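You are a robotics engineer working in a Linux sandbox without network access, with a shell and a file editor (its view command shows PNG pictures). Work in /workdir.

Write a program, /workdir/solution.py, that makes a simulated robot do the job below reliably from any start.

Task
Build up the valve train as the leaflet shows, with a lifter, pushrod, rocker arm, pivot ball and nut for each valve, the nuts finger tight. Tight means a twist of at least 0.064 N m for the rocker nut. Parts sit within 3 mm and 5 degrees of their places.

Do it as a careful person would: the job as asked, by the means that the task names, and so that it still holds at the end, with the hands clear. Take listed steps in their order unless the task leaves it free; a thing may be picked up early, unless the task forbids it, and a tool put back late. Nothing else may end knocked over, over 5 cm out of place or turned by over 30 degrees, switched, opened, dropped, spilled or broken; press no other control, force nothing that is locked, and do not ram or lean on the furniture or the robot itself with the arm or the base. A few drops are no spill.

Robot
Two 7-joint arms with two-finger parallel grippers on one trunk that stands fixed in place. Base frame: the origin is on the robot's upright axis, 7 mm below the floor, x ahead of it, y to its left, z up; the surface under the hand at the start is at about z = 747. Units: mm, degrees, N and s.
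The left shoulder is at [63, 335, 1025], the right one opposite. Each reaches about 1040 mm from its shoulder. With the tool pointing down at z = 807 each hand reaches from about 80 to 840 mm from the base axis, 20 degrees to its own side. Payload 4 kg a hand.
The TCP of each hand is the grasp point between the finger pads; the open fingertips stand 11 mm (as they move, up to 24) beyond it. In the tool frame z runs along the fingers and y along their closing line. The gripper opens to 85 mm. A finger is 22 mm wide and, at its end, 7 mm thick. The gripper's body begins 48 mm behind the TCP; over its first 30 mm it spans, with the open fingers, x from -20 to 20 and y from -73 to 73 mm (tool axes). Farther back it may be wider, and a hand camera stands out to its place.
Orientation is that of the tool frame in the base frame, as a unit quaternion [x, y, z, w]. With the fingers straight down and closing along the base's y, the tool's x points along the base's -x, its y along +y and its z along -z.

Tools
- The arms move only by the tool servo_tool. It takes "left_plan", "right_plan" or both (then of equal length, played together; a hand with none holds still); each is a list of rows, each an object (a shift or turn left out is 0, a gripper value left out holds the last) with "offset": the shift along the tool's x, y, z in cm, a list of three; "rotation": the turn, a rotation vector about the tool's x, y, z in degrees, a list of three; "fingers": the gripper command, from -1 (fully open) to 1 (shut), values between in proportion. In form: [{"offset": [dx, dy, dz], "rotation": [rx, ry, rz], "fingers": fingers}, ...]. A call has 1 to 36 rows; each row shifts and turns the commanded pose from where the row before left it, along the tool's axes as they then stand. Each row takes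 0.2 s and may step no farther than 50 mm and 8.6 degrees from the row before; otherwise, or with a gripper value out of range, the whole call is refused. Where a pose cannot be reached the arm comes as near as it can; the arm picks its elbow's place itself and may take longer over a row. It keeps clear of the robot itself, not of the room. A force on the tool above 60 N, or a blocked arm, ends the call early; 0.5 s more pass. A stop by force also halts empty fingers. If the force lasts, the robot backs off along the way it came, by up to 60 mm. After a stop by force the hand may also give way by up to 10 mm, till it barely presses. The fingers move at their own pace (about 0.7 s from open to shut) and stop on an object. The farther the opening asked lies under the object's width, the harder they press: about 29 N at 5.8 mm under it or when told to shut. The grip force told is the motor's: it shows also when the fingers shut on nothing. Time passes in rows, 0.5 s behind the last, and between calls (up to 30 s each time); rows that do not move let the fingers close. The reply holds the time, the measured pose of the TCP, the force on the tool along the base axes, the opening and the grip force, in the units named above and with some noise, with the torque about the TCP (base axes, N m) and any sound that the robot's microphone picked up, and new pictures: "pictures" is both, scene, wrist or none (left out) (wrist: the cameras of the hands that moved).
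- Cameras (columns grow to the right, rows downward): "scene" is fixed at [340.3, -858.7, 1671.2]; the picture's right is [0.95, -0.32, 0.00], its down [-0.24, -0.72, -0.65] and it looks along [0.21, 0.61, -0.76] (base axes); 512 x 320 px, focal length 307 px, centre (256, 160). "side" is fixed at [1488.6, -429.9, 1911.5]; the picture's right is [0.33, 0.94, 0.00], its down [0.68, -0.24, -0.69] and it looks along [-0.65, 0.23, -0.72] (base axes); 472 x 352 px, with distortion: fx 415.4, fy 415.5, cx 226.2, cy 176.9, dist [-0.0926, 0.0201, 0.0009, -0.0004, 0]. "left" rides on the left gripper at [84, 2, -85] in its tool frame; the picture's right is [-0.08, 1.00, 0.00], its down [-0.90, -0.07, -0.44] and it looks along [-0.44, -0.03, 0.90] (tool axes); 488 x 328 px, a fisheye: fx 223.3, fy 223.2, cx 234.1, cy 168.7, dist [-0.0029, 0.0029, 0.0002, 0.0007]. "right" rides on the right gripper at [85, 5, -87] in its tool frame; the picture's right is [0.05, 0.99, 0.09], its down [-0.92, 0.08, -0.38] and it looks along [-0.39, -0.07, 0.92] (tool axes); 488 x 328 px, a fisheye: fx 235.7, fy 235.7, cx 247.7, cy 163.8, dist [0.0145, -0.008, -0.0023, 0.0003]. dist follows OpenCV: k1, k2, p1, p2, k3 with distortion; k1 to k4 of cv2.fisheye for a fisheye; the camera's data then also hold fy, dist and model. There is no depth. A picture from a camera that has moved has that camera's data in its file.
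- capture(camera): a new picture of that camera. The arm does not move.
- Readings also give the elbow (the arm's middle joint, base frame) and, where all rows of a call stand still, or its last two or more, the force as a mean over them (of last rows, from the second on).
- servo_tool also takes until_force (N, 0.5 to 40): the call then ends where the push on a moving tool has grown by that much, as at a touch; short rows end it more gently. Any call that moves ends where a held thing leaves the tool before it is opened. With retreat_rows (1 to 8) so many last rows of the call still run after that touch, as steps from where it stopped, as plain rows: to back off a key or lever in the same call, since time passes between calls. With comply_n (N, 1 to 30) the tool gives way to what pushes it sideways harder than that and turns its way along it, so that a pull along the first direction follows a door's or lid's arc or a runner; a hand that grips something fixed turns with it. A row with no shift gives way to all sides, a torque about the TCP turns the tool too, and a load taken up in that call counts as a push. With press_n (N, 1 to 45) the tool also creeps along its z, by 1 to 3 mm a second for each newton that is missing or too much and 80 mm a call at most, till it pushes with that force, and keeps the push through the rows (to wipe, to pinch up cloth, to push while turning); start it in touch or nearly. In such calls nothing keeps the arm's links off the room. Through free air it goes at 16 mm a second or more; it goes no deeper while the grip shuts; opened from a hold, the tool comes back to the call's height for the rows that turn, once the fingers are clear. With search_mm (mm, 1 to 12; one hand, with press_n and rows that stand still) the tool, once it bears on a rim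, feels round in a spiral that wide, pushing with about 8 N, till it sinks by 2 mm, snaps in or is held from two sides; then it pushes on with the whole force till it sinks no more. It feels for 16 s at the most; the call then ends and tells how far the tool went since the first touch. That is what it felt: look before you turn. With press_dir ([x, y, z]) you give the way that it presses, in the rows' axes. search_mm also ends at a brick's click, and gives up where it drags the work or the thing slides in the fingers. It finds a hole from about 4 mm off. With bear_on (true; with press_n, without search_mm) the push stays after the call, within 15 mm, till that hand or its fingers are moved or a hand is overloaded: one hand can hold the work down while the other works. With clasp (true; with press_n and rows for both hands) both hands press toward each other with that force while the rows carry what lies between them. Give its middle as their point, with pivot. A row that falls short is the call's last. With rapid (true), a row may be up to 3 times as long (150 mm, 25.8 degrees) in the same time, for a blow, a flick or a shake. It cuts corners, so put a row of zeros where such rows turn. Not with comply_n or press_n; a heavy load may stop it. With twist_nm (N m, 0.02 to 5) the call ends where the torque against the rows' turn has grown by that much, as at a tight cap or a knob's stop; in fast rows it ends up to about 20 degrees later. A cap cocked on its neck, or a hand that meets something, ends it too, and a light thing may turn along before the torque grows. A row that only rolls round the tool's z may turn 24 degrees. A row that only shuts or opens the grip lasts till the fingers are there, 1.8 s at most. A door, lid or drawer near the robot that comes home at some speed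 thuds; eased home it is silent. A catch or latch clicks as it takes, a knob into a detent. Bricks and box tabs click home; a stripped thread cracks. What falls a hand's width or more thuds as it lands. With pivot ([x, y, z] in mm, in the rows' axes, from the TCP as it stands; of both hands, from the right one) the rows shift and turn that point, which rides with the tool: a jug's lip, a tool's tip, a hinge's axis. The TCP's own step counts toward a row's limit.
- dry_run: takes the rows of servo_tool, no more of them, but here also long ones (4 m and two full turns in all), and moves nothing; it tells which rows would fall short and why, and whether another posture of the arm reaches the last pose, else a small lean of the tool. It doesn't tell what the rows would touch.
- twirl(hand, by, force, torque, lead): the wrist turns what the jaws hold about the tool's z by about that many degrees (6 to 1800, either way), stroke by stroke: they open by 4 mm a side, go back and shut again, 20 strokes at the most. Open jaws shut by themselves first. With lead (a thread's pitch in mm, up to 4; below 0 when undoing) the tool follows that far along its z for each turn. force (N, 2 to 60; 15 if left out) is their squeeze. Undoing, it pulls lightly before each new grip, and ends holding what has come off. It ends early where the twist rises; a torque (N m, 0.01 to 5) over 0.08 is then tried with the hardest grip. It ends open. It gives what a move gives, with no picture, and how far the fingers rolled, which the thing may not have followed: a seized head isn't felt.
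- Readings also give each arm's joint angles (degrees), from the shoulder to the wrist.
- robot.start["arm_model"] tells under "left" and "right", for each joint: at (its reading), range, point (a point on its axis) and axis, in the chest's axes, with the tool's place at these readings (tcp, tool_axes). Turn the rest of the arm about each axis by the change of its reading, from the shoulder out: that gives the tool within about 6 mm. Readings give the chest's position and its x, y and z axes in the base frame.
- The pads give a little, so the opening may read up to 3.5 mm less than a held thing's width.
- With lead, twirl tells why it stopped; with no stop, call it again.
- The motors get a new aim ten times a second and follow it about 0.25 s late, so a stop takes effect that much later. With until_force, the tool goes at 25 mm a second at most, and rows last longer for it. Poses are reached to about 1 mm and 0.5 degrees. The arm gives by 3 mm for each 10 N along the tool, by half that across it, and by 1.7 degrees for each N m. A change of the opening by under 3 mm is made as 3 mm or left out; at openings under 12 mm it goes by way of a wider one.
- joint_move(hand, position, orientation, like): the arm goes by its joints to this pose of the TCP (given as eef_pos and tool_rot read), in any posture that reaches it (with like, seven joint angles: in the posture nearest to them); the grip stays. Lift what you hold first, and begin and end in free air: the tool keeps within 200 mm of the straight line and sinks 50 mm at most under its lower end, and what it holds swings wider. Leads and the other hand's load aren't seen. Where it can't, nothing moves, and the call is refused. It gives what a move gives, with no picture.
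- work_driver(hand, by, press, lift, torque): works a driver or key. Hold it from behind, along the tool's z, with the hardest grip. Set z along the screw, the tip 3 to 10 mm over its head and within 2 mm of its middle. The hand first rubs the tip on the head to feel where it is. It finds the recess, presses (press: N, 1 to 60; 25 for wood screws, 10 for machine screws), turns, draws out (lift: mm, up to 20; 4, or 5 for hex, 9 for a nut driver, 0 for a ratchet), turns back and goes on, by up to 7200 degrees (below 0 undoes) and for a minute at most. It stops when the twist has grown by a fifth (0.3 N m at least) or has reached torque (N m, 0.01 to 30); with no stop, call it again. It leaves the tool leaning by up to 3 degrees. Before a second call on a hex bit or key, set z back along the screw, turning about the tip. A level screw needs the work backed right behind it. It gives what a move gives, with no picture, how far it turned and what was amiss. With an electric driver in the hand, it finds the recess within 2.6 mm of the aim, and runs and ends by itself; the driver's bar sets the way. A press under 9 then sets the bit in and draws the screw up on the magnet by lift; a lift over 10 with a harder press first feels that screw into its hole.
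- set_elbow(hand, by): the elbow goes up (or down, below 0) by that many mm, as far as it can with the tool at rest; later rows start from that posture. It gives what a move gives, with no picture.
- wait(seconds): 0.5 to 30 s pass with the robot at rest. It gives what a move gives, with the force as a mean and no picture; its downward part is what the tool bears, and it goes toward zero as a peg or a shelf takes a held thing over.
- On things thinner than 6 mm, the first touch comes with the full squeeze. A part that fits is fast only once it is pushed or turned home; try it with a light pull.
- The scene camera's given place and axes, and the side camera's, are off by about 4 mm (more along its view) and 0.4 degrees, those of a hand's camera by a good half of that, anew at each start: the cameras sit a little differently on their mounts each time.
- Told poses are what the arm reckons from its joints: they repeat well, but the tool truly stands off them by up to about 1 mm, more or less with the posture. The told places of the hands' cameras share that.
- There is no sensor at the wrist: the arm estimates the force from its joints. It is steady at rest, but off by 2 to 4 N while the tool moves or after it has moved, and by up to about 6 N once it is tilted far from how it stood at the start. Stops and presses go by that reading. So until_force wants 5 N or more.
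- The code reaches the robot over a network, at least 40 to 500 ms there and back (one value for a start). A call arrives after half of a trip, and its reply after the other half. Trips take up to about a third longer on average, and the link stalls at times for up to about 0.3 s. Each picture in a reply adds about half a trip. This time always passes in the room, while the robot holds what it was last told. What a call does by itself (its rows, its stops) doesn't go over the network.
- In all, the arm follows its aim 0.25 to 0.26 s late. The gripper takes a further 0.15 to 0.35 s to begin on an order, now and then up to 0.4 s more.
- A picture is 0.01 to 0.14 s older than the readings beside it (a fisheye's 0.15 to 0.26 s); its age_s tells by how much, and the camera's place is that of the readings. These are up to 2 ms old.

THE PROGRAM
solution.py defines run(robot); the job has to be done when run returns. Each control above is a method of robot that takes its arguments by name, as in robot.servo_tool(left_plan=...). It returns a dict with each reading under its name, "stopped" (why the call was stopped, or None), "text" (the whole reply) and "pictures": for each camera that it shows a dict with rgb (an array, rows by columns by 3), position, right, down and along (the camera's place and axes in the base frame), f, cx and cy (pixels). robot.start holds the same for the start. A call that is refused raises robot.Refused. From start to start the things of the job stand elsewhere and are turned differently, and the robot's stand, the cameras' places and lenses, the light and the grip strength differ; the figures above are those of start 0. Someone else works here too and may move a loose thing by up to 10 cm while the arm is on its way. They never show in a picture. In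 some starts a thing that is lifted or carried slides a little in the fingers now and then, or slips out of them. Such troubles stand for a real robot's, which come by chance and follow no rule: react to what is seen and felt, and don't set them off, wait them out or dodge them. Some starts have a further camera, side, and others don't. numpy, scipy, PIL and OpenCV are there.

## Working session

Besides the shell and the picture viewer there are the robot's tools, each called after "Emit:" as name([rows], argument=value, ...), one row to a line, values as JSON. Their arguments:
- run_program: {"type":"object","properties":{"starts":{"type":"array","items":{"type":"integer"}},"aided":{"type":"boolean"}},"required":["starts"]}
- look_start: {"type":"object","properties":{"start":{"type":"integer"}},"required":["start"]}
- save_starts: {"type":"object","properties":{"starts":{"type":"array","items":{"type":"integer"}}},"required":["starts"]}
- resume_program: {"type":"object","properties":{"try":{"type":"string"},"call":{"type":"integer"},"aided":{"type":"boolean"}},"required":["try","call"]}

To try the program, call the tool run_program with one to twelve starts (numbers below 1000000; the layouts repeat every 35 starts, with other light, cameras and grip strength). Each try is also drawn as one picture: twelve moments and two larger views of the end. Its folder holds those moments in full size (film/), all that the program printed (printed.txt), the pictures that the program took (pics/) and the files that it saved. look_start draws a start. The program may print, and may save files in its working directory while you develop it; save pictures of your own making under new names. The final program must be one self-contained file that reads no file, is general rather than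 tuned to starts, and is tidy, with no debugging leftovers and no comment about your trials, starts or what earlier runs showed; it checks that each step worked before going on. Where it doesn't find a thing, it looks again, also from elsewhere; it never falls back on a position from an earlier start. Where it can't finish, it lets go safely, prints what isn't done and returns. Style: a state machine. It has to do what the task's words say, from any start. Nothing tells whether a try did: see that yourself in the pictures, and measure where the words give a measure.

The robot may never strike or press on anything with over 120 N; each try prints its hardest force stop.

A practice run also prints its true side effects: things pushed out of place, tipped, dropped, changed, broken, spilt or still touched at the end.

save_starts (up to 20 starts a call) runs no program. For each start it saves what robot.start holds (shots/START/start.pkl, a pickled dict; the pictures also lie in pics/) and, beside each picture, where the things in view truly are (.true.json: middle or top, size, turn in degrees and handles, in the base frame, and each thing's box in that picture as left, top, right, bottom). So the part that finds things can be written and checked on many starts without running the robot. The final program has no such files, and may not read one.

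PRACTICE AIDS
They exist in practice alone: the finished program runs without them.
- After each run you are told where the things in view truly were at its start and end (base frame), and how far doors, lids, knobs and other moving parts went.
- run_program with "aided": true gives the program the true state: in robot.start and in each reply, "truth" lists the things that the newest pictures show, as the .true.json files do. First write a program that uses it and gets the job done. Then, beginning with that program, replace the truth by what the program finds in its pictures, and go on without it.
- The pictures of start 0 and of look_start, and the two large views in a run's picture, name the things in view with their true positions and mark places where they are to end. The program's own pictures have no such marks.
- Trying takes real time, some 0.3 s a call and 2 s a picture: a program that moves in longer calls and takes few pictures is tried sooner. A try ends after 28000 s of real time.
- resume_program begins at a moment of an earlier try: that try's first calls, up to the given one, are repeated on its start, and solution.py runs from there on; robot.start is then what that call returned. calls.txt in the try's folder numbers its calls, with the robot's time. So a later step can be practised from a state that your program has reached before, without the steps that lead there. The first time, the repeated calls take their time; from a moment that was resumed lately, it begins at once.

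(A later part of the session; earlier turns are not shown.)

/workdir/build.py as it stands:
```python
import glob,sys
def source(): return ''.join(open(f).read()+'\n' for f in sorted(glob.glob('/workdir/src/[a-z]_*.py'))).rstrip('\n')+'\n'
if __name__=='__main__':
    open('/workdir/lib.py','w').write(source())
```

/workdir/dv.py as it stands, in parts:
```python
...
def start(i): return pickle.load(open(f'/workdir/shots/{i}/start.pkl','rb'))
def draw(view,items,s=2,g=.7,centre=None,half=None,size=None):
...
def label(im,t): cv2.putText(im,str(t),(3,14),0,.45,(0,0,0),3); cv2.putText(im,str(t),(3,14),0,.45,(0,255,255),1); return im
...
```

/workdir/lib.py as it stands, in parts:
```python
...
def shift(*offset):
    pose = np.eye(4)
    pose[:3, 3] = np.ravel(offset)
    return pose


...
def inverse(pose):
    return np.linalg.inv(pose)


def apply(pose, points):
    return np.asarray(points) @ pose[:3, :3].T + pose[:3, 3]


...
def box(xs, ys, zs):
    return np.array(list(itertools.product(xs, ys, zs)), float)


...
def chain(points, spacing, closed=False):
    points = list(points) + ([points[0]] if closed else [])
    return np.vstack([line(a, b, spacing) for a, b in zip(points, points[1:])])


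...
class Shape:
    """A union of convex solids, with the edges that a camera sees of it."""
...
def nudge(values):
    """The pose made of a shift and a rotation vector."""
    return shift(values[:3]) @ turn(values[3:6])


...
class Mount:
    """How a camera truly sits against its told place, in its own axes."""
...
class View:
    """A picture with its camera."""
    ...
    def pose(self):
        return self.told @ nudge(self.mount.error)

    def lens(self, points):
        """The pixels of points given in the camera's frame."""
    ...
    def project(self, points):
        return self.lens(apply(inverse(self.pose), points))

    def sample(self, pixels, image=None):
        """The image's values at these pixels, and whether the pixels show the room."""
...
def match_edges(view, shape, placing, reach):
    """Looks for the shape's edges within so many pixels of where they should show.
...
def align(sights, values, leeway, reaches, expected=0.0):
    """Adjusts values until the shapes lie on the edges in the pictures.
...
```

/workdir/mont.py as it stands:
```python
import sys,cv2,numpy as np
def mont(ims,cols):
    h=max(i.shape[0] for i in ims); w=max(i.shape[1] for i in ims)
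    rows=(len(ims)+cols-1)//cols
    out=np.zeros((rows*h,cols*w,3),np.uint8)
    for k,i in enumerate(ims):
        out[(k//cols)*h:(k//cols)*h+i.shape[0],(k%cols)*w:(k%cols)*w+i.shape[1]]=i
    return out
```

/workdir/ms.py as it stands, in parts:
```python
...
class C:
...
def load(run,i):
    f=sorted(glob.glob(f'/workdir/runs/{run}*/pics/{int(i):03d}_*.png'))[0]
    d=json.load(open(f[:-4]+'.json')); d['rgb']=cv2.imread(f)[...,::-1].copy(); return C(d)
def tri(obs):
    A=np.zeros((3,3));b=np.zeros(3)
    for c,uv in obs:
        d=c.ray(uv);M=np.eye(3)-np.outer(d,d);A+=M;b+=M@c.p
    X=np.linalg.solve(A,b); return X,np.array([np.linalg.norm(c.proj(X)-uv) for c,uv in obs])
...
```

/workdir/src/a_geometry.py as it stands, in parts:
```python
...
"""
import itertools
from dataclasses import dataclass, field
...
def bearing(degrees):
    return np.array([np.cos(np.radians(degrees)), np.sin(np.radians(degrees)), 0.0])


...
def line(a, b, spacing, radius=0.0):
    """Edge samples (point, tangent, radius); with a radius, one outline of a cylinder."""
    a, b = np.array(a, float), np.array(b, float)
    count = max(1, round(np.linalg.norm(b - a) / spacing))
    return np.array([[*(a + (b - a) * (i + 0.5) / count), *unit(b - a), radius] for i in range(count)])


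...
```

View /workdir/v/a.png

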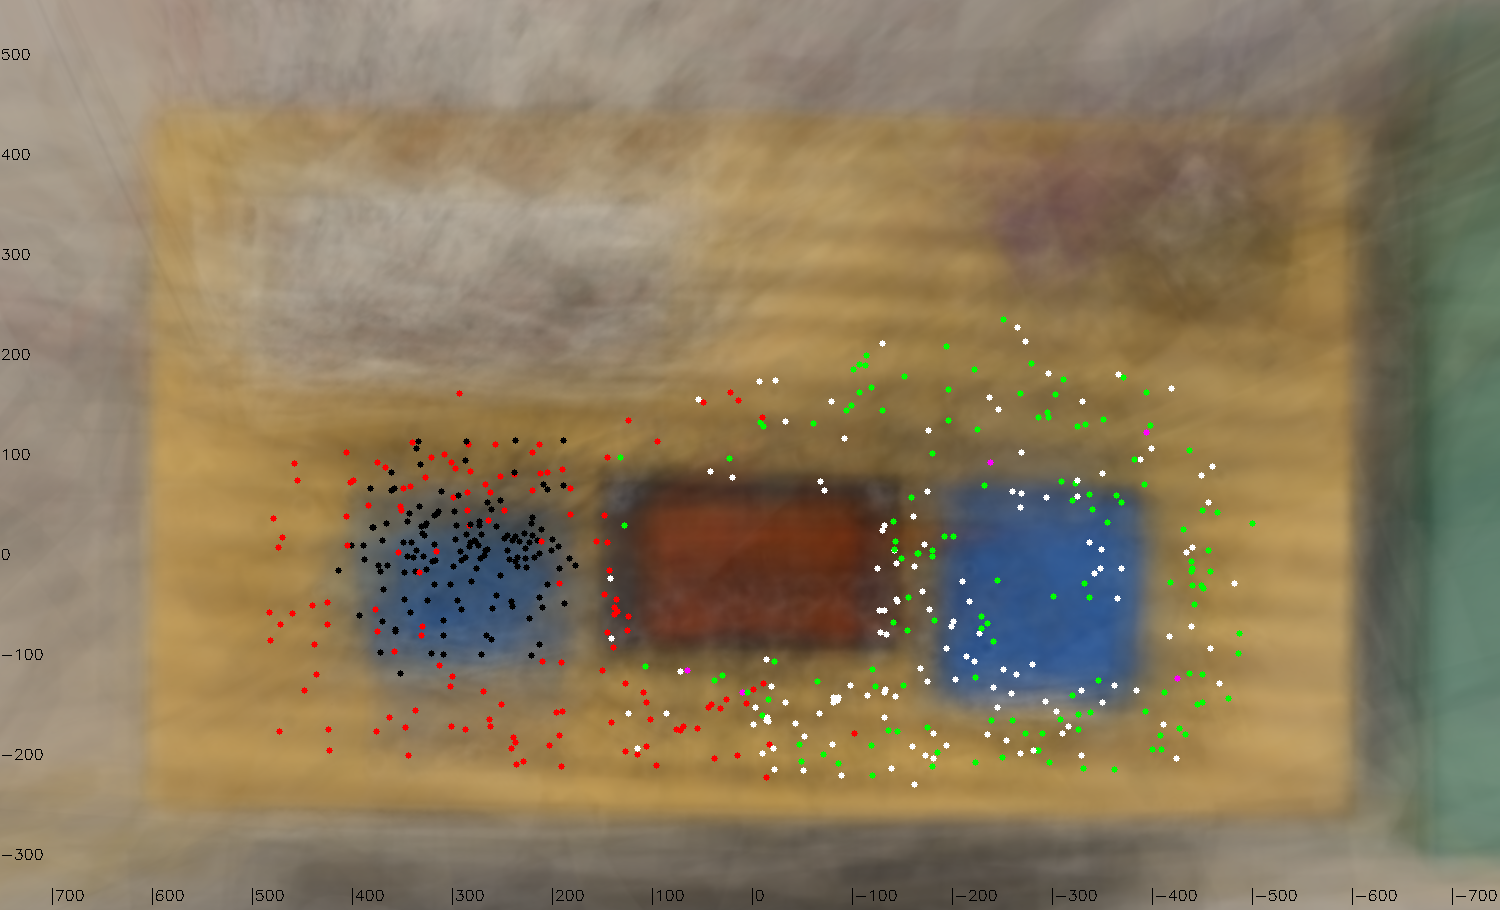

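```bash
cd /workdir && cat > t3.py <<'E'
from dv import *
def tool_pose(d,h):
    T=shift(d[h+'_eef_pos']);T[:3,:3]=Rotation.from_quat(d[h+'_tool_rot']).as_matrix();return T
def pads(yi=42.5,ys=43.7,yo=50,z0=-26.5,z1=11):
    sol=[];ed=[]
    for s in(1,-1):
        sol.append(box((-11,11),(s*yi,s*yo),(z0,z1)))
        ed+=[chain([(11,s*ys,z0),(11,s*yo,z0),(11,s*yo,z1),(11,s*ys,z1)],2.5,True),chain([(11,s*yi,z1),(-11,s*yi,z1),(-11,s*yi,z0+8)],2.5)]
    return Shape(sol,ed)
P=pads()
V=[]
for i in range(36):
    d=start(i)
    for h in('left','right'): v=View(d['pictures'][h],Mount()); v.tool=tool_pose(d,h); v.name=f'{i}{h[0]}'; V.append(v)
def orth(v):
    out=[]
    for s in(1,-1):
        G=np.stack(np.broadcast_arrays(11.,s*np.arange(25,70,1/8)[None],np.arange(30,-45,-1/8)[:,None]),-1); out.append(v.sample(v.project(apply(v.tool,G)))[0])
    for s in(1,-1):
        G=np.stack(np.broadcast_arrays(np.arange(-25,20,1/8)[None],s*42.5,np.arange(30,-45,-1/8)[:,None]),-1); out.append(v.sample(v.project(apply(v.tool,G)))[0])
    return np.hstack(out)
def show():
    im=np.median([orth(v).astype(np.uint8) for v in V],0)[...,::-1]; im=(255*(im/255)**.6).astype(np.uint8).copy()
    for k in range(4):
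        for a in range(5,45,10):
            for z in range(0,75,10): cv2.circle(im,(k*360+a*8,z*8),1,(255,255,0) if z!=30 else (255,0,255),-1)
    return im
if __name__=='__main__':
    a=show()
    strip=box((11,),(-47,47),range(-24,10,4)); dark=np.vstack([box((-7,0,7),(-42.5,42.5),range(-22,10,5)),box((11,),(-52.5,52.5),range(-26,-8,3)),box((11,),(-47,47,-45,45),(-30,))])
    for v in V:
        offs=box(np.arange(-8,8.1,1),np.arange(-8,8.1,1),np.arange(-8,8.1,2))
        M=inverse(v.told)@v.tool
        g=np.log(v.rgb.mean(2)+10)
        s=v.sample(v.lens(apply(M,strip)-offs[:,None]),g)[0]; k=v.sample(v.lens(apply(M,dark)-offs[:,None]),g)[0]
        sc=s.mean(1)-k.mean(1)-2*s.std(1)-2*k.std(1)
        x=np.r_[offs[sc.argmax()],0,0,0]
        x=align(lambda e:[(v,P,inverse(v.told@nudge(e))@v.tool)],x,[3,3,3,.25,.25,.25],(4,3,2,2))
        v.mount.error=x
    E=np.array([v.mount.error for v in V]); print(E.mean(0),np.median(E,0),E.std(0))
    Et=np.array([(inverse(v.tool)@v.pose@inverse(v.told)@v.tool)[:3,3] for v in V]); print('at tcp',Et.mean(0),np.median(Et,0),Et.std(0)); print(E[:2])
    cv2.imwrite('v/a.png',np.vstack([a,show()]))
    cv2.imwrite('v/b.png',mont([label(draw(v,[(P,v.tool)],centre=apply(v.tool,[5,45,-8]),half=45,size=190),v.name) for v in V[:48]],8))
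    M=np.array([(inverse(v.tool)@v.told) for v in V]); print(M.mean(0),M.std(0))
E
python t3.py
```

```text
[-0.49  0.67  0.85 -0.    0.02  0.01] [-0.38  0.91  0.82 -0.    0.02  0.  ] [1.98 1.46 2.76 0.02 0.06 0.07]
at tcp [-1.   -0.47  0.45] [-1.19 -0.39  0.59] [1.85 2.04 2.54]
[[-2.14  3.91  0.59 -0.02  0.01  0.03]
 [-0.72  0.13 -4.34 -0.03  0.02 -0.04]]
[[ -0.01  -0.9   -0.43  79.13]
 [  1.    -0.    -0.01   0.83]
 [  0.    -0.43   0.9  -83.63]
 [  0.     0.     0.     1.  ]] [[0.06 0.02 0.04 2.84]
 [0.   0.06 0.04 3.65]
 [0.05 0.04 0.02 1.95]
 [0.   0.   0.   0.  ]]
```

View /workdir/v/a.png

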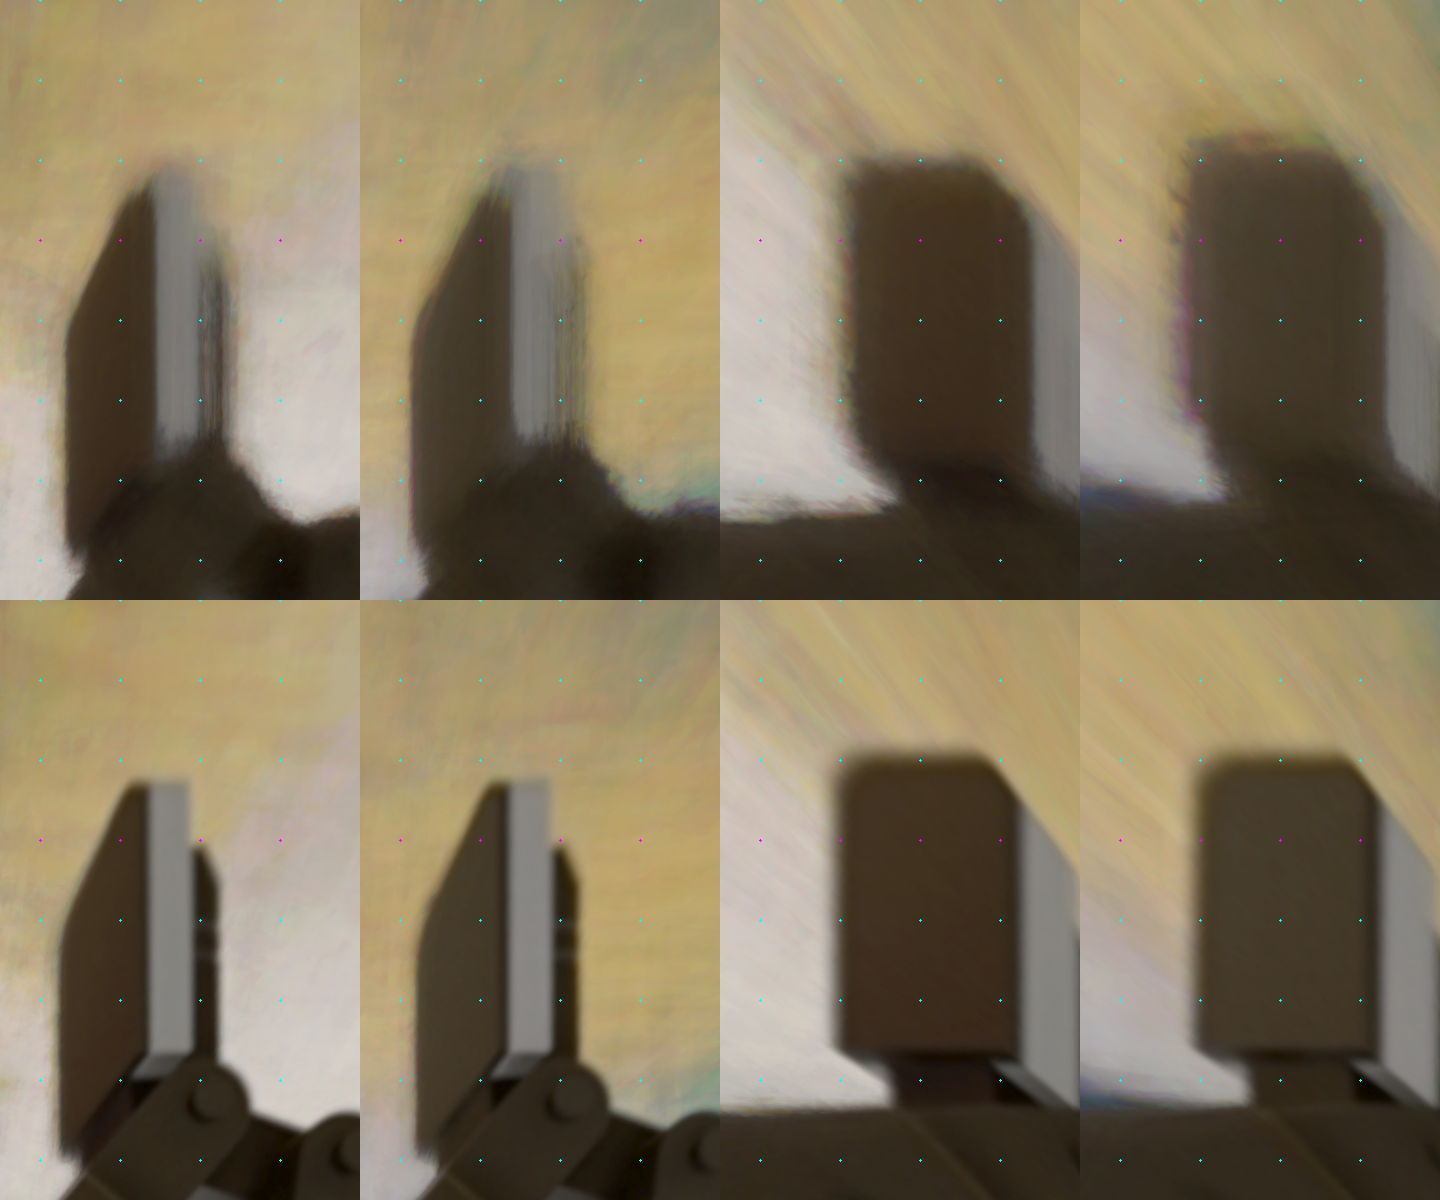

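View /workdir/v/b.png

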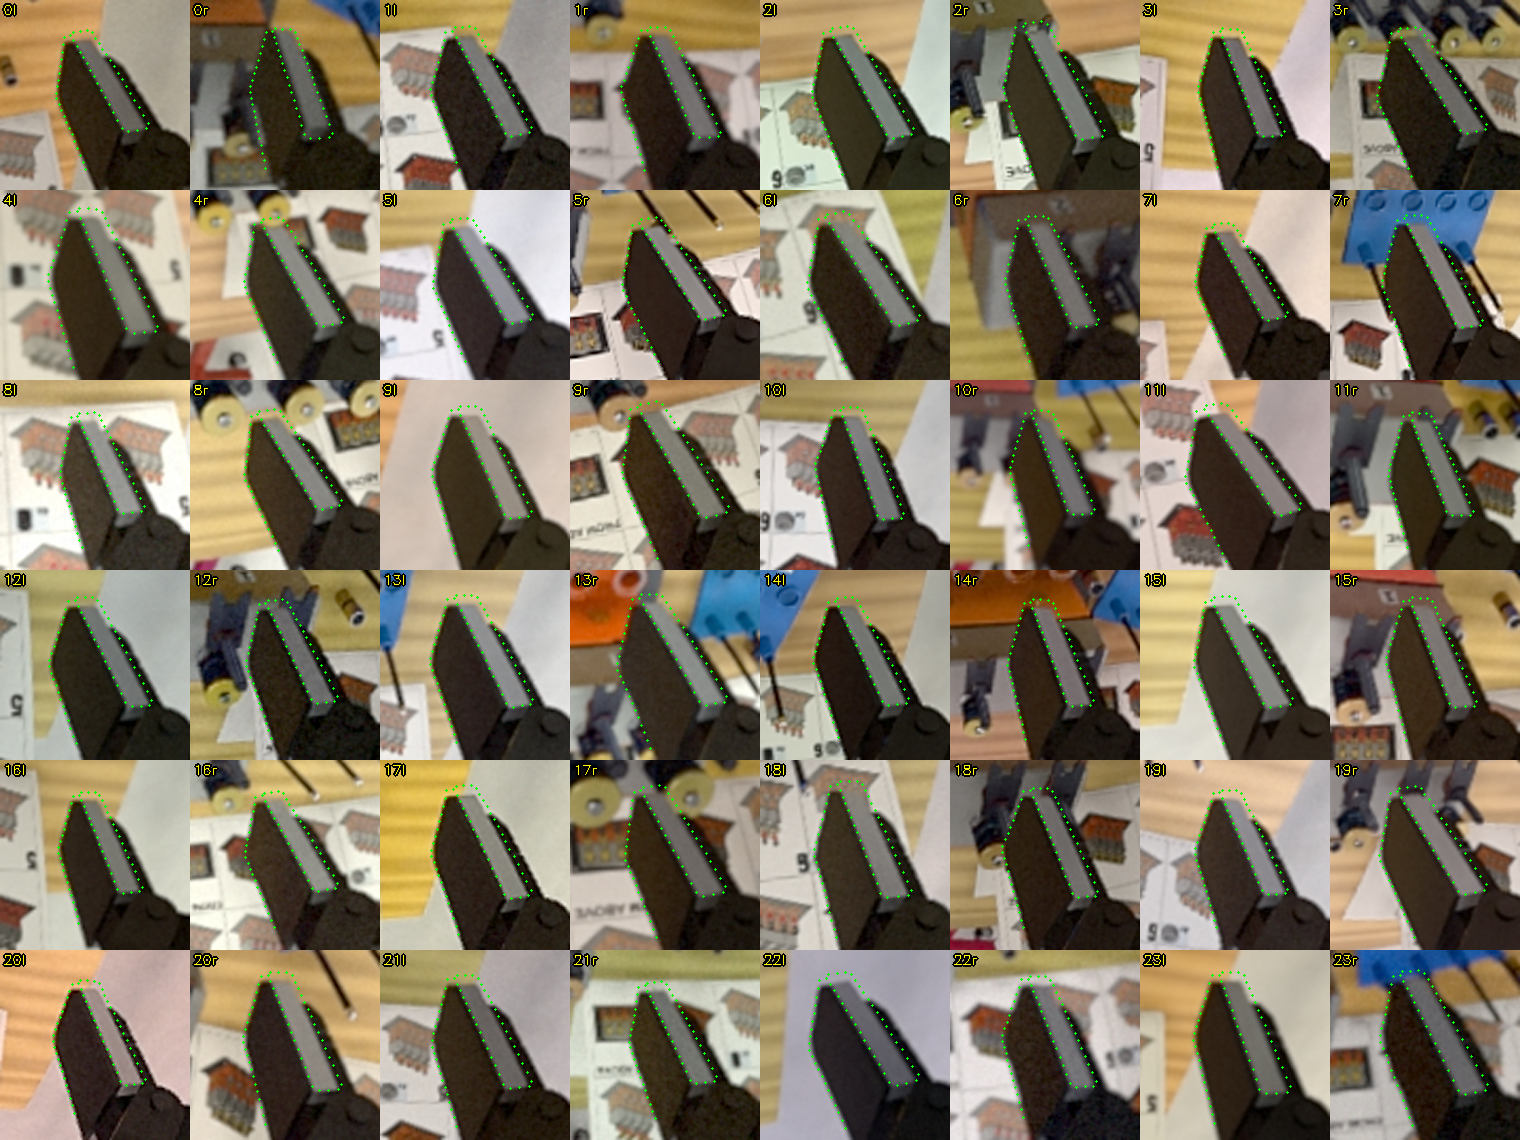

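```bash
cd /workdir && python - <<'E'
from ms import *
import pickle
d=pickle.load(open('shots/0/start.pkl','rb'))['pictures']; a=C(d['scene']);b=C(d['side'])
for n,p,q in(('leafL',(463,597),(1504,873)),('leafR',(567,672),(1254,972)),('can',(639,815),(1086,1040)),('bottle',(715,868),(980,1080))):
    print(n,tri([(a,(np.array(p)-(0,563))/1.6),(b,(np.array(q)-(819,563))/1.6)]))
E
cat >> src/b_shapes.py <<'E'
# ---------------------------------------------------------------------------- the gripper

OPEN = 85.0
PAD_LENGTH = 37.5


def tip_reach(gap):
    """How far the fingertips stand beyond the TCP at this opening."""
    return np.sqrt(57.5 ** 2 - (gap / 2 - 5.5) ** 2) - 33


def balls(radius, xs, ys, zs):
    return np.array([(*centre, radius) for centre in itertools.product(xs, ys, zs)], float)


def link(radius, xs, a, b, count):
    return np.array([(x, *point, radius) for x in xs for point in np.linspace(a, b, count)])


@functools.lru_cache(maxsize=None)
def finger_links(gap):
    """The links of both fingers in the tool frame, each as balls (x, y, z, radius)."""
    y, z = gap / 2, tip_reach(gap)
    knuckle, heel = (y + 7.7, z - 44.5), (y + 25.7, z - 51)
    crank = (30.6, -83.5) + 31.7 * bearing(33 - np.degrees(np.arcsin((y - 5.5) / 57.5)))[:2]
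    finger = [link(3.3, (-7.7, -2.6, 2.6, 7.7), (y + 3.3, z - 3.3), (y + 3.3, z - 35), 7),
              link(4.5, (-3.5, 3.5), (y + 7.5, z - 16), (y + 8.5, z - 36), 4),
              link(7, (-7, 7), knuckle, heel, 3), link(7, (-13, 0, 13), knuckle, (13.2, -77.5), 5),
              link(8, (-7, 7), heel, crank, 5)]
    return [part * (1, side, 1, 1) for part in finger for side in (1, -1)]


PALM = np.vstack([balls(10, (-10, 10), (-28, 0, 28), (-75,)), balls(14, (-22, 22), (-18, 0, 18), (-98,))])
WRIST = np.vstack([balls(47, (0,), (0,), range(-135, -330, -35)), balls(13, (-41,), (-10, 10), (-95, -115)),
                   balls(27, (81,), (0,), (-99,)), balls(25, (60,), (-28, 0, 28), (-150,))])


@functools.lru_cache(maxsize=None)
def hand_balls(gap):
    return np.vstack([*finger_links(gap), PALM, WRIST])


def open_pads_shape():
    solids, edges = [], []
    for side in (1, -1):
        face, inner, outer = side * 42.5, side * 43.7, side * 49.1
        solids.append(box((-11, 11), (face, outer), (-26.5, 11)))
        edges += [chain([(11, inner, -26.5), (11, outer, -26.5), (11, outer, 7.5), (11, inner, 7.5)], 2, True),
                  line((-6, face, 10.8), (6, face, 10.8), 1.5), line((-10.7, face, -24), (-10.7, face, 5), 2)]
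    return Shape(solids, edges)


OPEN_PADS = open_pads_shape()
E
sed -i 's/^import itertools/import functools\nimport itertools/' src/a_geometry.py
cat > t4.py <<'E'
from t3 import *
P=OPEN_PADS
strip=box((11,),(-46.4,46.4),range(-24,7,3)); dark=np.vstack([box((-7,0,7),(-42.5,42.5),range(-22,8,5)),box((11,),(-47,47,-45,45),(-31,))])
for v in V:
    offs=box(np.arange(-8,8.1,1),np.arange(-8,8.1,1),np.arange(-10,10.1,2))
    M=inverse(v.told)@v.tool
    g=np.log(v.rgb.mean(2)+10)
    s=v.sample(v.lens(apply(M,strip)-offs[:,None]),g)[0]; k=v.sample(v.lens(apply(M,dark)-offs[:,None]),g)[0]
    sc=s.mean(1)-k.mean(1)-2*s.std(1)-2*k.std(1)
    x0=np.r_[offs[sc.argmax()],0,0,0]
    x=align(lambda e:[(v,P,inverse(v.told@nudge(e))@v.tool)],x0,[2,2,3,.25,.25,.25],(3,3,2,2))
    v.mount.error=x
    m,w,_=match_edges(v,P,inverse(v.pose)@v.tool,2); v.q=(w*(abs(m)<.6)).mean()
    if v.q<.65: print(v.name,x0[:3],x,v.q)
E=np.array([v.mount.error for v in V]); print(E.mean(0),np.median(E,0),E.std(0))
Et=np.array([(inverse(v.tool)@v.pose@inverse(v.told)@v.tool)[:3,3] for v in V]); print('at tcp',Et.mean(0),np.median(Et,0),Et.std(0)); print(E[:2])
print(np.sort([v.q for v in V]))
E
python t4.py; grep -h "" runs/009*/out.txt | cut -c1-170 | head -50
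```

```text
leafL (array([ 960.45,  446.  , 1028.72]), array([ 8.86, 20.38]))
leafR (array([ 991.  , -114.49, 1073.69]), array([13.59, 13.91]))
can (array([ 986.72, -418.24,  957.07]), array([10.21,  6.87]))
bottle (array([1031.23, -603.91,  995.06]), array([26.19, 19.81]))
33l [-1.  2.  2.] [-1.24  1.28  1.63 -0.   -0.06 -0.07] 0.46780208
[-0.49  0.6   0.6  -0.01  0.02  0.02] [-0.43  0.88  0.68 -0.01  0.02  0.01] [1.91 1.45 2.82 0.04 0.08 0.09]
at tcp [-0.85 -0.47  0.24] [-1.01 -0.45  0.5 ] [1.86 2.03 2.61]
[[-2.09  3.72  0.37 -0.05 -0.01  0.06]
 [-1.41  1.66 -6.19 -0.06  0.02  0.01]]
[0.47 0.73 0.77 0.78 0.81 0.82 0.82 0.84 0.84 0.84 0.84 0.84 0.85 0.85 0.85 0.85 0.86 0.87 0.87 0.87 0.87 0.87 0.87 0.87 0.87 0.88 0.88 0.88 0.88 0.89 0.89 0.89 0.89 0.89 0.89 0.89 0.89
 0.9  0.9  0.9  0.9  0.9  0.9  0.9  0.91 0.91 0.91 0.91 0.91 0.91 0.92 0.92 0.92 0.92 0.92 0.92 0.92 0.92 0.92 0.93 0.93 0.93 0.93 0.93 0.93 0.93 0.93 0.93 0.93 0.94 0.95 0.95]
1 r  t 83.8 p [ 619.5  -78.8 1004. ] e [-0.1  0.7  0. ] [ 0.  -0.2 -0. ] F [0.4, -1.8, -1.0] gap 26.0 28.5 
2 r  t 89.6 p [619.7 -79.7 971.4] e [ 0.1 -0.2 12.4] [ 0.  -0.3  0.1] F [0.4, -2.3, 1.3] gap 26.0 28.8 stopped in row 25 (right hand): the force on the tool changed by as
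   TRUTH rocker [620.0, -80.0, 953.0] [  5.89  80.99 206.  ] -88.0 1 [944.0, 962.0]
4 r  t 91.8 p [619.6 -79.4 971.5] e [-0.1  0.3  0.1] [0. 0. 0.] F [0.4, -1.0, 0.8] gap 36.1 0.0 
   TRUTH rocker [620.0, -80.0, 953.0] [  5.89  80.99 206.  ] -88.0 1 [944.0, 962.0]
6 r  t 93.5 p [ 619.9  -79.4 1031.9] e [0.2 0.3 0.5] [ 0.  -0.  -0.1] F [1.5, -1.1, 0.4] gap 36.1 0.1 
   TRUTH rocker [620.0, -80.0, 953.0] [  5.89  80.99 206.  ] -88.0 1 [944.0, 962.0]
   TRUTH pushrod [573.0, -82.0, 885.0] [-41.15  80.88 138.  ] -107.0 16 [816.0, 953.0]
   TRUTH ball [438.0, -351.0, 753.0] [-186.83 -182.49    6.  ] 163.0 0 [747.0, 758.0]
8 r  t 97.2 p [ 437.4 -349.  1034.1] e [-0.6  2.   1.1] [-0.2  0.2 -0.1] F [-0.4, -1.4, -0.7] gap 36.1 0.1 
   TRUTH ball [438.0, -351.0, 753.0] [-186.83 -182.49    6.  ] 163.0 0 [747.0, 758.0]
9 r  t 99.9 p [ 436.3 -349.7  803.8] e [-1.7  1.3  0.8] [-0.1  0.2 -0.2] F [0.6, -0.2, 0.8] gap 36.1 0.1 
   TRUTH ball [438.0, -351.0, 753.0] [-186.83 -182.49    6.  ] 163.0 0 [747.0, 758.0]
10 r  t 100.9 p [ 436.3 -349.6  803.8] e [-1.7  1.4  0.8] [-0.1  0.2 -0.2] F [0.6, 0.0, 0.8] gap 36.1 0.1 
11 r  t 102.8 p [ 435.6 -349.3  773.8] e [-2.4  1.7  0.8] [-0.2  0.2 -0.2] F [0.7, -0.5, 0.9] gap 36.1 0.2 
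12 r  t 104.2 p [ 435.8 -349.2  774.1] e [-2.2  1.8  1.1] [-0.2  0.2 -0.2] F [0.7, 0.0, 1.1] gap 18.0 28.4 
13 r  t 108.3 p [ 438.1 -349.3 1052.2] e [ 0.1  1.7 -0.8] [-0.2  0.3 -0.2] F [0.3, -1.0, 0.0] gap 18.0 28.3 
14 r  t 112.5 p [ 613.9  -79.5 1002.7] e [-0.2  0.2 -0.3] [ 0.2  0.5 -0.4] F [-1.2, -2.4, 1.9] gap 18.0 28.5 
   TRUTH ball [616.0, -79.0, 981.0] [  1.94  82.15 234.  ] 160.0 0 [976.0, 987.0]
16 r  t 114.9 p [ 614.   -79.8 1002.6] e [-0.1 -0.1 15.6] [ 0.2  0.3 -0.4] F [0.5, -2.1, 1.1] gap 18.0 29.0 stopped in row 5 (right hand): the force on the tool changed b
   TRUTH ball [616.0, -80.0, 981.0] [  1.9   81.15 234.  ] 160.0 0 [976.0, 987.0]
18 r  t 119.0 p [613.5 -80.4 986.3] e [ -0.5  -0.6 -16.3] [ 0.  -0.3  0.1] F [0.7, -1.1, 1.9] gap 18.0 29.1 stopped in row 4 (right hand): it sank and bears again, or is 
.3, -14.5]
right_elbow: [315.0, -177.2, 1323.1]
right joints allow a turn about the tool's z of: [180.0, -210.0]
the right tool went since the first touch: [-0.4, -0.8, -16.3]
chest position: [0.1, 0.0, 1024.7]
chest axes: [[1.0, 0.0, 0.0], [0.0, 1.0, 0.0], [0.0, 0.0, 1.0]]
stopped in row 4 (right hand): it sank and bears again, or is held from two sides; the commanded pose is now the measured one
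   TRUTH ball [616.0, -80.0, 965.0] [  1.9   81.15 218.  ] 160.0 0 [959.0, 970.0]
19 r  t 120.7 p [613.4 -80.4 986.3] e [-0.1  0.   0. ] [0. 0. 0.] F [0.7, -0.8, 1.2] gap 29.9 0.1 
   TRUTH ball [615.0, -81.0, 952.0] [  0.86  80.19 205.  ] 161.0 1 [947.0, 958.0]
20 r  t 121.9 p [ 613.3  -80.1 1046. ] e [-0.2  0.3 -0.3] [ 0.  -0.1 -0. ] F [0.1, -1.6, -1.6] gap 29.9 0.1 
   TRUTH ball [615.0, -81.0, 952.0] [  0.86  80.19 205.  ] 161.0 1 [947.0, 958.0]
   TRUTH rocker [620.0, -80.0, 953.0] [  5.89  80.99 206.  ] -88.0 1 [944.0, 962.0]
22 r  t 125.6 p [ 449.9 -400.  1049.6] e [-0.1  0.  -0.4] [0. 0. 0.] F [0.8, -0.5, 0.1] gap 29.9 0.0 
23 r  t 128.7 p [ 521.2 -591.9  851.8] e [-0.2  0.5  0.4] [-0.1 -0.2  0.1] F [2.3, -2.1, 1.4] gap 35.2 0.0 
24 r  t 131.8 p [ 521.3 -592.9  781.6] e [-0.1 -0.5  0.2] [-0.3  0.  -0.1] F [2.4, -2.4, 1.8] gap 35.2 0.0 
25 r  t 135.8 p [ 521.3 -593.6  770.5] e [-0.1 -1.2  4.1] [-0.2  0.1 -0.1] F [1.9, -2.2, 3.9] gap 35.2 0.0 stopped in row 15 (right hand): the force on the tool changed b
26 r  t 137.0 p [ 521.1 -593.5  771.5] e [-0.2  0.1 -0.5] [0. 0. 0.] F [2.1, -2.0, 2.1] gap 35.2 0.0 
27 r  t 138.4 p [ 521.1 -593.5  771.5] e [-0.2  0.1 -0.5] [-0.  -0.   0.1] F [2.0, -1.9, 1.6] gap 18.5 28.4 
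in tool [-1.35 -0.15 23.95]
28 r  t 139.7 p [ 520.7 -593.6  831.9] e [-0.6  0.  -0.1] [-0.1  0.1  0.1] F [2.9, -2.6, -1.1] gap 18.5 28.4 
29 r  t 143.2 p [ 426.  -524.9  837. ] e [-0.3 -0.1  0.5] [ 0.2 -0.1 -0.1] F [0.9, -0.6, -0.5] gap 18.5 28.8 
30 r  t 145.0 p [ 425.7 -525.4  781.9] e [-0.6 -0.6  0.4] [ 0.4 -0.1 -0. ] F [-0.4, -1.5, 1.3] gap 18.5 28.1 
31 r  t 147.1 p [ 425.6 -525.1  779. ] e [-0.7 -0.3  7.5] [ 0.4 -0.1 -0. ] F [-1.4, -0.1, 1.6] gap 18.5 28.6 stopped in row 6 (right hand): the force on the tool changed 
stood [ 419.33 -540.15  761.4 ]
32 r  t 149.0 p [ 425.6 -525.2  779. ] e [ 0.  -0.1  0. ] [0. 0. 0.] F [-1.3, -0.3, 1.1] gap 30.4 0.0 
33 r  t 150.4 p [ 425.2 -525.1  829.4] e [-0.4  0.   0.4] [ 0.1 -0.1 -0. ] F [-0.3, 0.1, -0.5] gap 30.4 0.1 
34 r  t 154.2 p [ 419.2 -540.3  821.3] e [-0.1 -0.1 -0.1] [-0.2 -0.1  0.2] F [0.7, 0.4, 0.3] gap 30.4 0.1 
```

```bash
cd /workdir && df -h . | tail -1 && du -sh runs && cat runs/009*/calls.txt | head -8 | cut -c1-200 && python - <<'E'
import pickle,glob,collections
c=collections.Counter()
for f in sorted(glob.glob('/workdir/runs/*/log.pkl')):
    for r in pickle.load(open(f,'rb')):
        if r.get('stopped'): 
            import re; c[re.sub(r'\d+','N',r['stopped'])]+=1
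        for k in r: c['key '+k]+=1
for k,v in c.items(): print(v,k)
E
```

```text
/dev/vda        252G  1.7G   80G   3% /
130M	runs
1 6.9 s joint_move
2 9.7 s servo_tool
3 11.9 s servo_tool
4 13.6 s servo_tool
5 14.9 s servo_tool
6 17.1 s servo_tool
7 22.4 s servo_tool
8 24.3 s servo_tool
347 key stopped
347 key text
320 key time_s
320 key left_eef_pos
320 key left_tool_rot
320 key left_contact_force
320 key left_moment
320 key left_finger_gap
320 key left_grip_force
320 key left_joint angles
320 key left_elbow
320 key right_eef_pos
320 key right_tool_rot
320 key right_contact_force
320 key right_moment
320 key right_finger_gap
320 key right_grip_force
320 key right_joint angles
320 key right_elbow
320 key chest position
320 key chest axes
263 key truth
347 key pictures
5 key arm_model
69 key left joints allow a turn about the tool's z of
226 key right joints allow a turn about the tool's z of
4 key right hand out of reach, approached as far as the arm can
133 key left_mean force
133 key right_mean force
27 key taken
22 stopped in row N (right hand): the force on the tool changed by as much as was asked; the commanded pose now lies on the row's line, as far along as the tool got
1 key stopped in row 26 (right hand)
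2 key stopped in row 18 (right hand)
1 key stopped in row 14 (right hand)
3 key stopped in row 11 (right hand)
1 key stopped in row 12 (right hand)
2 stopped in row N (left hand): the arm was blocked (upper arm on something outside); the commanded pose is now the measured one
2 key left hand out of reach, approached as far as the arm can
1 key the left upper arm leant on something, up to 26 N
8 key stops so far
1 key stopped in row 7 (left hand)
1 key the left upper arm leant on something, up to 46 N
6 key hardest press of base, trunk or arm so far
1 key stopped in row 2 (left hand)
1 key the left upper arm leant on something, up to 8 N
1 key the left upper arm leant on something, up to 7 N
1 stopped in row N (left hand): the force on the tool changed by as much as was asked; the commanded pose now lies on the row's line, as far along as the tool got
1 key stopped in row 9 (left hand)
1 key stopped in row 25 (right hand)
3 key stopped in row 5 (right hand)
2 stopped in row N (right hand): it sank and bears again, or is held from two sides; the commanded pose is now the measured one
2 key the right tool went since the first touch
2 key stopped in row 4 (right hand)
2 key stopped in row 15 (right hand)
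1 key stopped in row 6 (right hand)
8 key fingers rolled
8 key strokes
2 stopped in row N (right hand): the torque grew by the amount asked; the commanded pose is now the measured one
1 key stopped in row 2 (right hand)
3 key stopped in row 16 (right hand)
3 key stopped in row 17 (right hand)
1 key stopped in row 19 (right hand)
3 the twist at the wrist rose to the torque asked for
1 key stopped in row 8 (right hand)
```

```bash
cd /workdir && python - <<'E'
import pickle,glob,collections
for f in sorted(glob.glob('/workdir/runs/*/log.pkl')):
    L=pickle.load(open(f,'rb'))
    for i,r in enumerate(L):
        if 'leant' in r['text'] or 'out of reach' in r['text']:
            print(f[14:24],i,r['left_eef_pos'],r['left_joint angles'],r['left_elbow'],r['right_eef_pos'],r['right_joint angles'],[l for l in r['text'].split('\n') if 'leant' in l or 'reach' in l or 'hardest' in l])
E
ls runs/005*/film | head -20; python - <<'E'
import cv2,glob
from mont import mont
f=sorted(glob.glob('/workdir/runs/005*/film/*.png'))
cv2.imwrite('/workdir/v/a.png',mont([cv2.imread(x) for x in f[-4:]],2))
E
```

```text
004_start0 20 [400.0, 349.2, 1049.8] [-44.7, 9.0, -47.8, 99.2, 7.2, 74.9, 175.5] [97.9, 378.0, 1440.9] [529.9, -579.6, 800.4] [-61.4, 88.3, -101.0, 85.2, 89.2, 101.1, 175.0] ['right hand out of reach, approached as far as the arm can: row 3 (row 3: joint 7 at its end (1 is at the shoulder); short by 0.0 mm and 3.0 degrees)']
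007_start0 9 [578.6, -9.5, 960.0] [-21.8, 124.2, -129.9, 89.0, 67.2, 55.3, 175.9] [379.9, 475.1, 793.1] [430.1, -420.6, 1000.2] [12.0, 13.5, 32.4, 101.7, -7.9, 67.0, 22.7] ['left hand out of reach, approached as far as the arm can: row 6 (row 6: joint 2, 7 at its end (1 is at the shoulder); short by 1.0 mm and 6.0 degrees)', 'the left upper arm leant on something, up to 26 N']
007_start0 11 [586.3, 0.9, 964.1] [-22.0, 124.3, -132.0, 89.0, 68.9, 56.7, 176.0] [379.1, 476.1, 792.1] [430.0, -420.6, 1000.3] [12.0, 13.5, 32.4, 101.7, -7.9, 67.0, 22.7] ['left hand out of reach, approached as far as the arm can: row 1 (row 1: joint 2, 7 at its end (1 is at the shoulder); short by 5.0 mm and 4.0 degrees)', 'the left upper arm leant on something, up to 46 N', 'hardest press of base, trunk or arm so far: 40 N']
007_start0 12 [586.5, 0.8, 964.2] [-21.9, 124.3, -132.0, 88.9, 68.9, 56.7, 176.0] [379.1, 476.1, 792.1] [430.2, -420.2, 1000.3] [12.0, 13.5, 32.4, 101.7, -7.9, 67.0, 22.7] ['the left upper arm leant on something, up to 8 N', 'hardest press of base, trunk or arm so far: 40 N']
007_start0 13 [518.9, -2.5, 1019.8] [-25.5, 120.8, -129.2, 104.0, 74.6, 50.7, 158.9] [381.8, 501.0, 814.0] [430.3, -420.4, 1000.1] [12.0, 13.5, 32.4, 101.7, -7.9, 67.1, 22.7] ['the left upper arm leant on something, up to 7 N', 'hardest press of base, trunk or arm so far: 40 N']
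011_start0 40 [600.0, 79.6, 1000.4] [-26.2, 58.4, -37.6, 84.9, -56.0, 64.1, 128.2] [376.8, 493.2, 1248.0] [614.7, -81.5, 995.1] [4.5, 70.3, -104.4, 47.2, 84.9, 114.3, 176.0] ['right hand out of reach, approached as far as the arm can: row 8 (row 8: joint 7 at its end (1 is at the shoulder); short by 0.0 mm and 9.0 degrees)']
011_start0 42 [600.1, 79.7, 1000.3] [-26.2, 58.4, -37.6, 84.9, -56.0, 64.1, 128.2] [377.1, 493.9, 1248.2] [613.7, -80.9, 1011.0] [5.7, 70.5, -109.4, 45.9, 89.5, 117.6, 175.4] ['right hand out of reach, approached as far as the arm can: row 1 (row 1: joint 6, 7 at its end (1 is at the shoulder); short by 9.0 mm and 0.0 degrees)']
011_start0 45 [600.1, 79.7, 1000.2] [-26.2, 58.4, -37.6, 85.0, -56.0, 64.1, 128.2] [377.0, 494.1, 1248.0] [613.4, -80.0, 1013.8] [5.7, 70.1, -109.2, 45.6, 89.1, 117.4, 175.4] ['right hand out of reach, approached as far as the arm can: row 1 (row 1: joint 6, 7 at its end (1 is at the shoulder); short by 5.0 mm and 0.0 degrees)']
00_0s.png
01_8s.png
02_20s.png
03_26s.png
04_41s.png
05_47s.png
06_61s.png
07_67s.png
08_79s.png
09_85s.png
10_97s.png
11_102s.png
```

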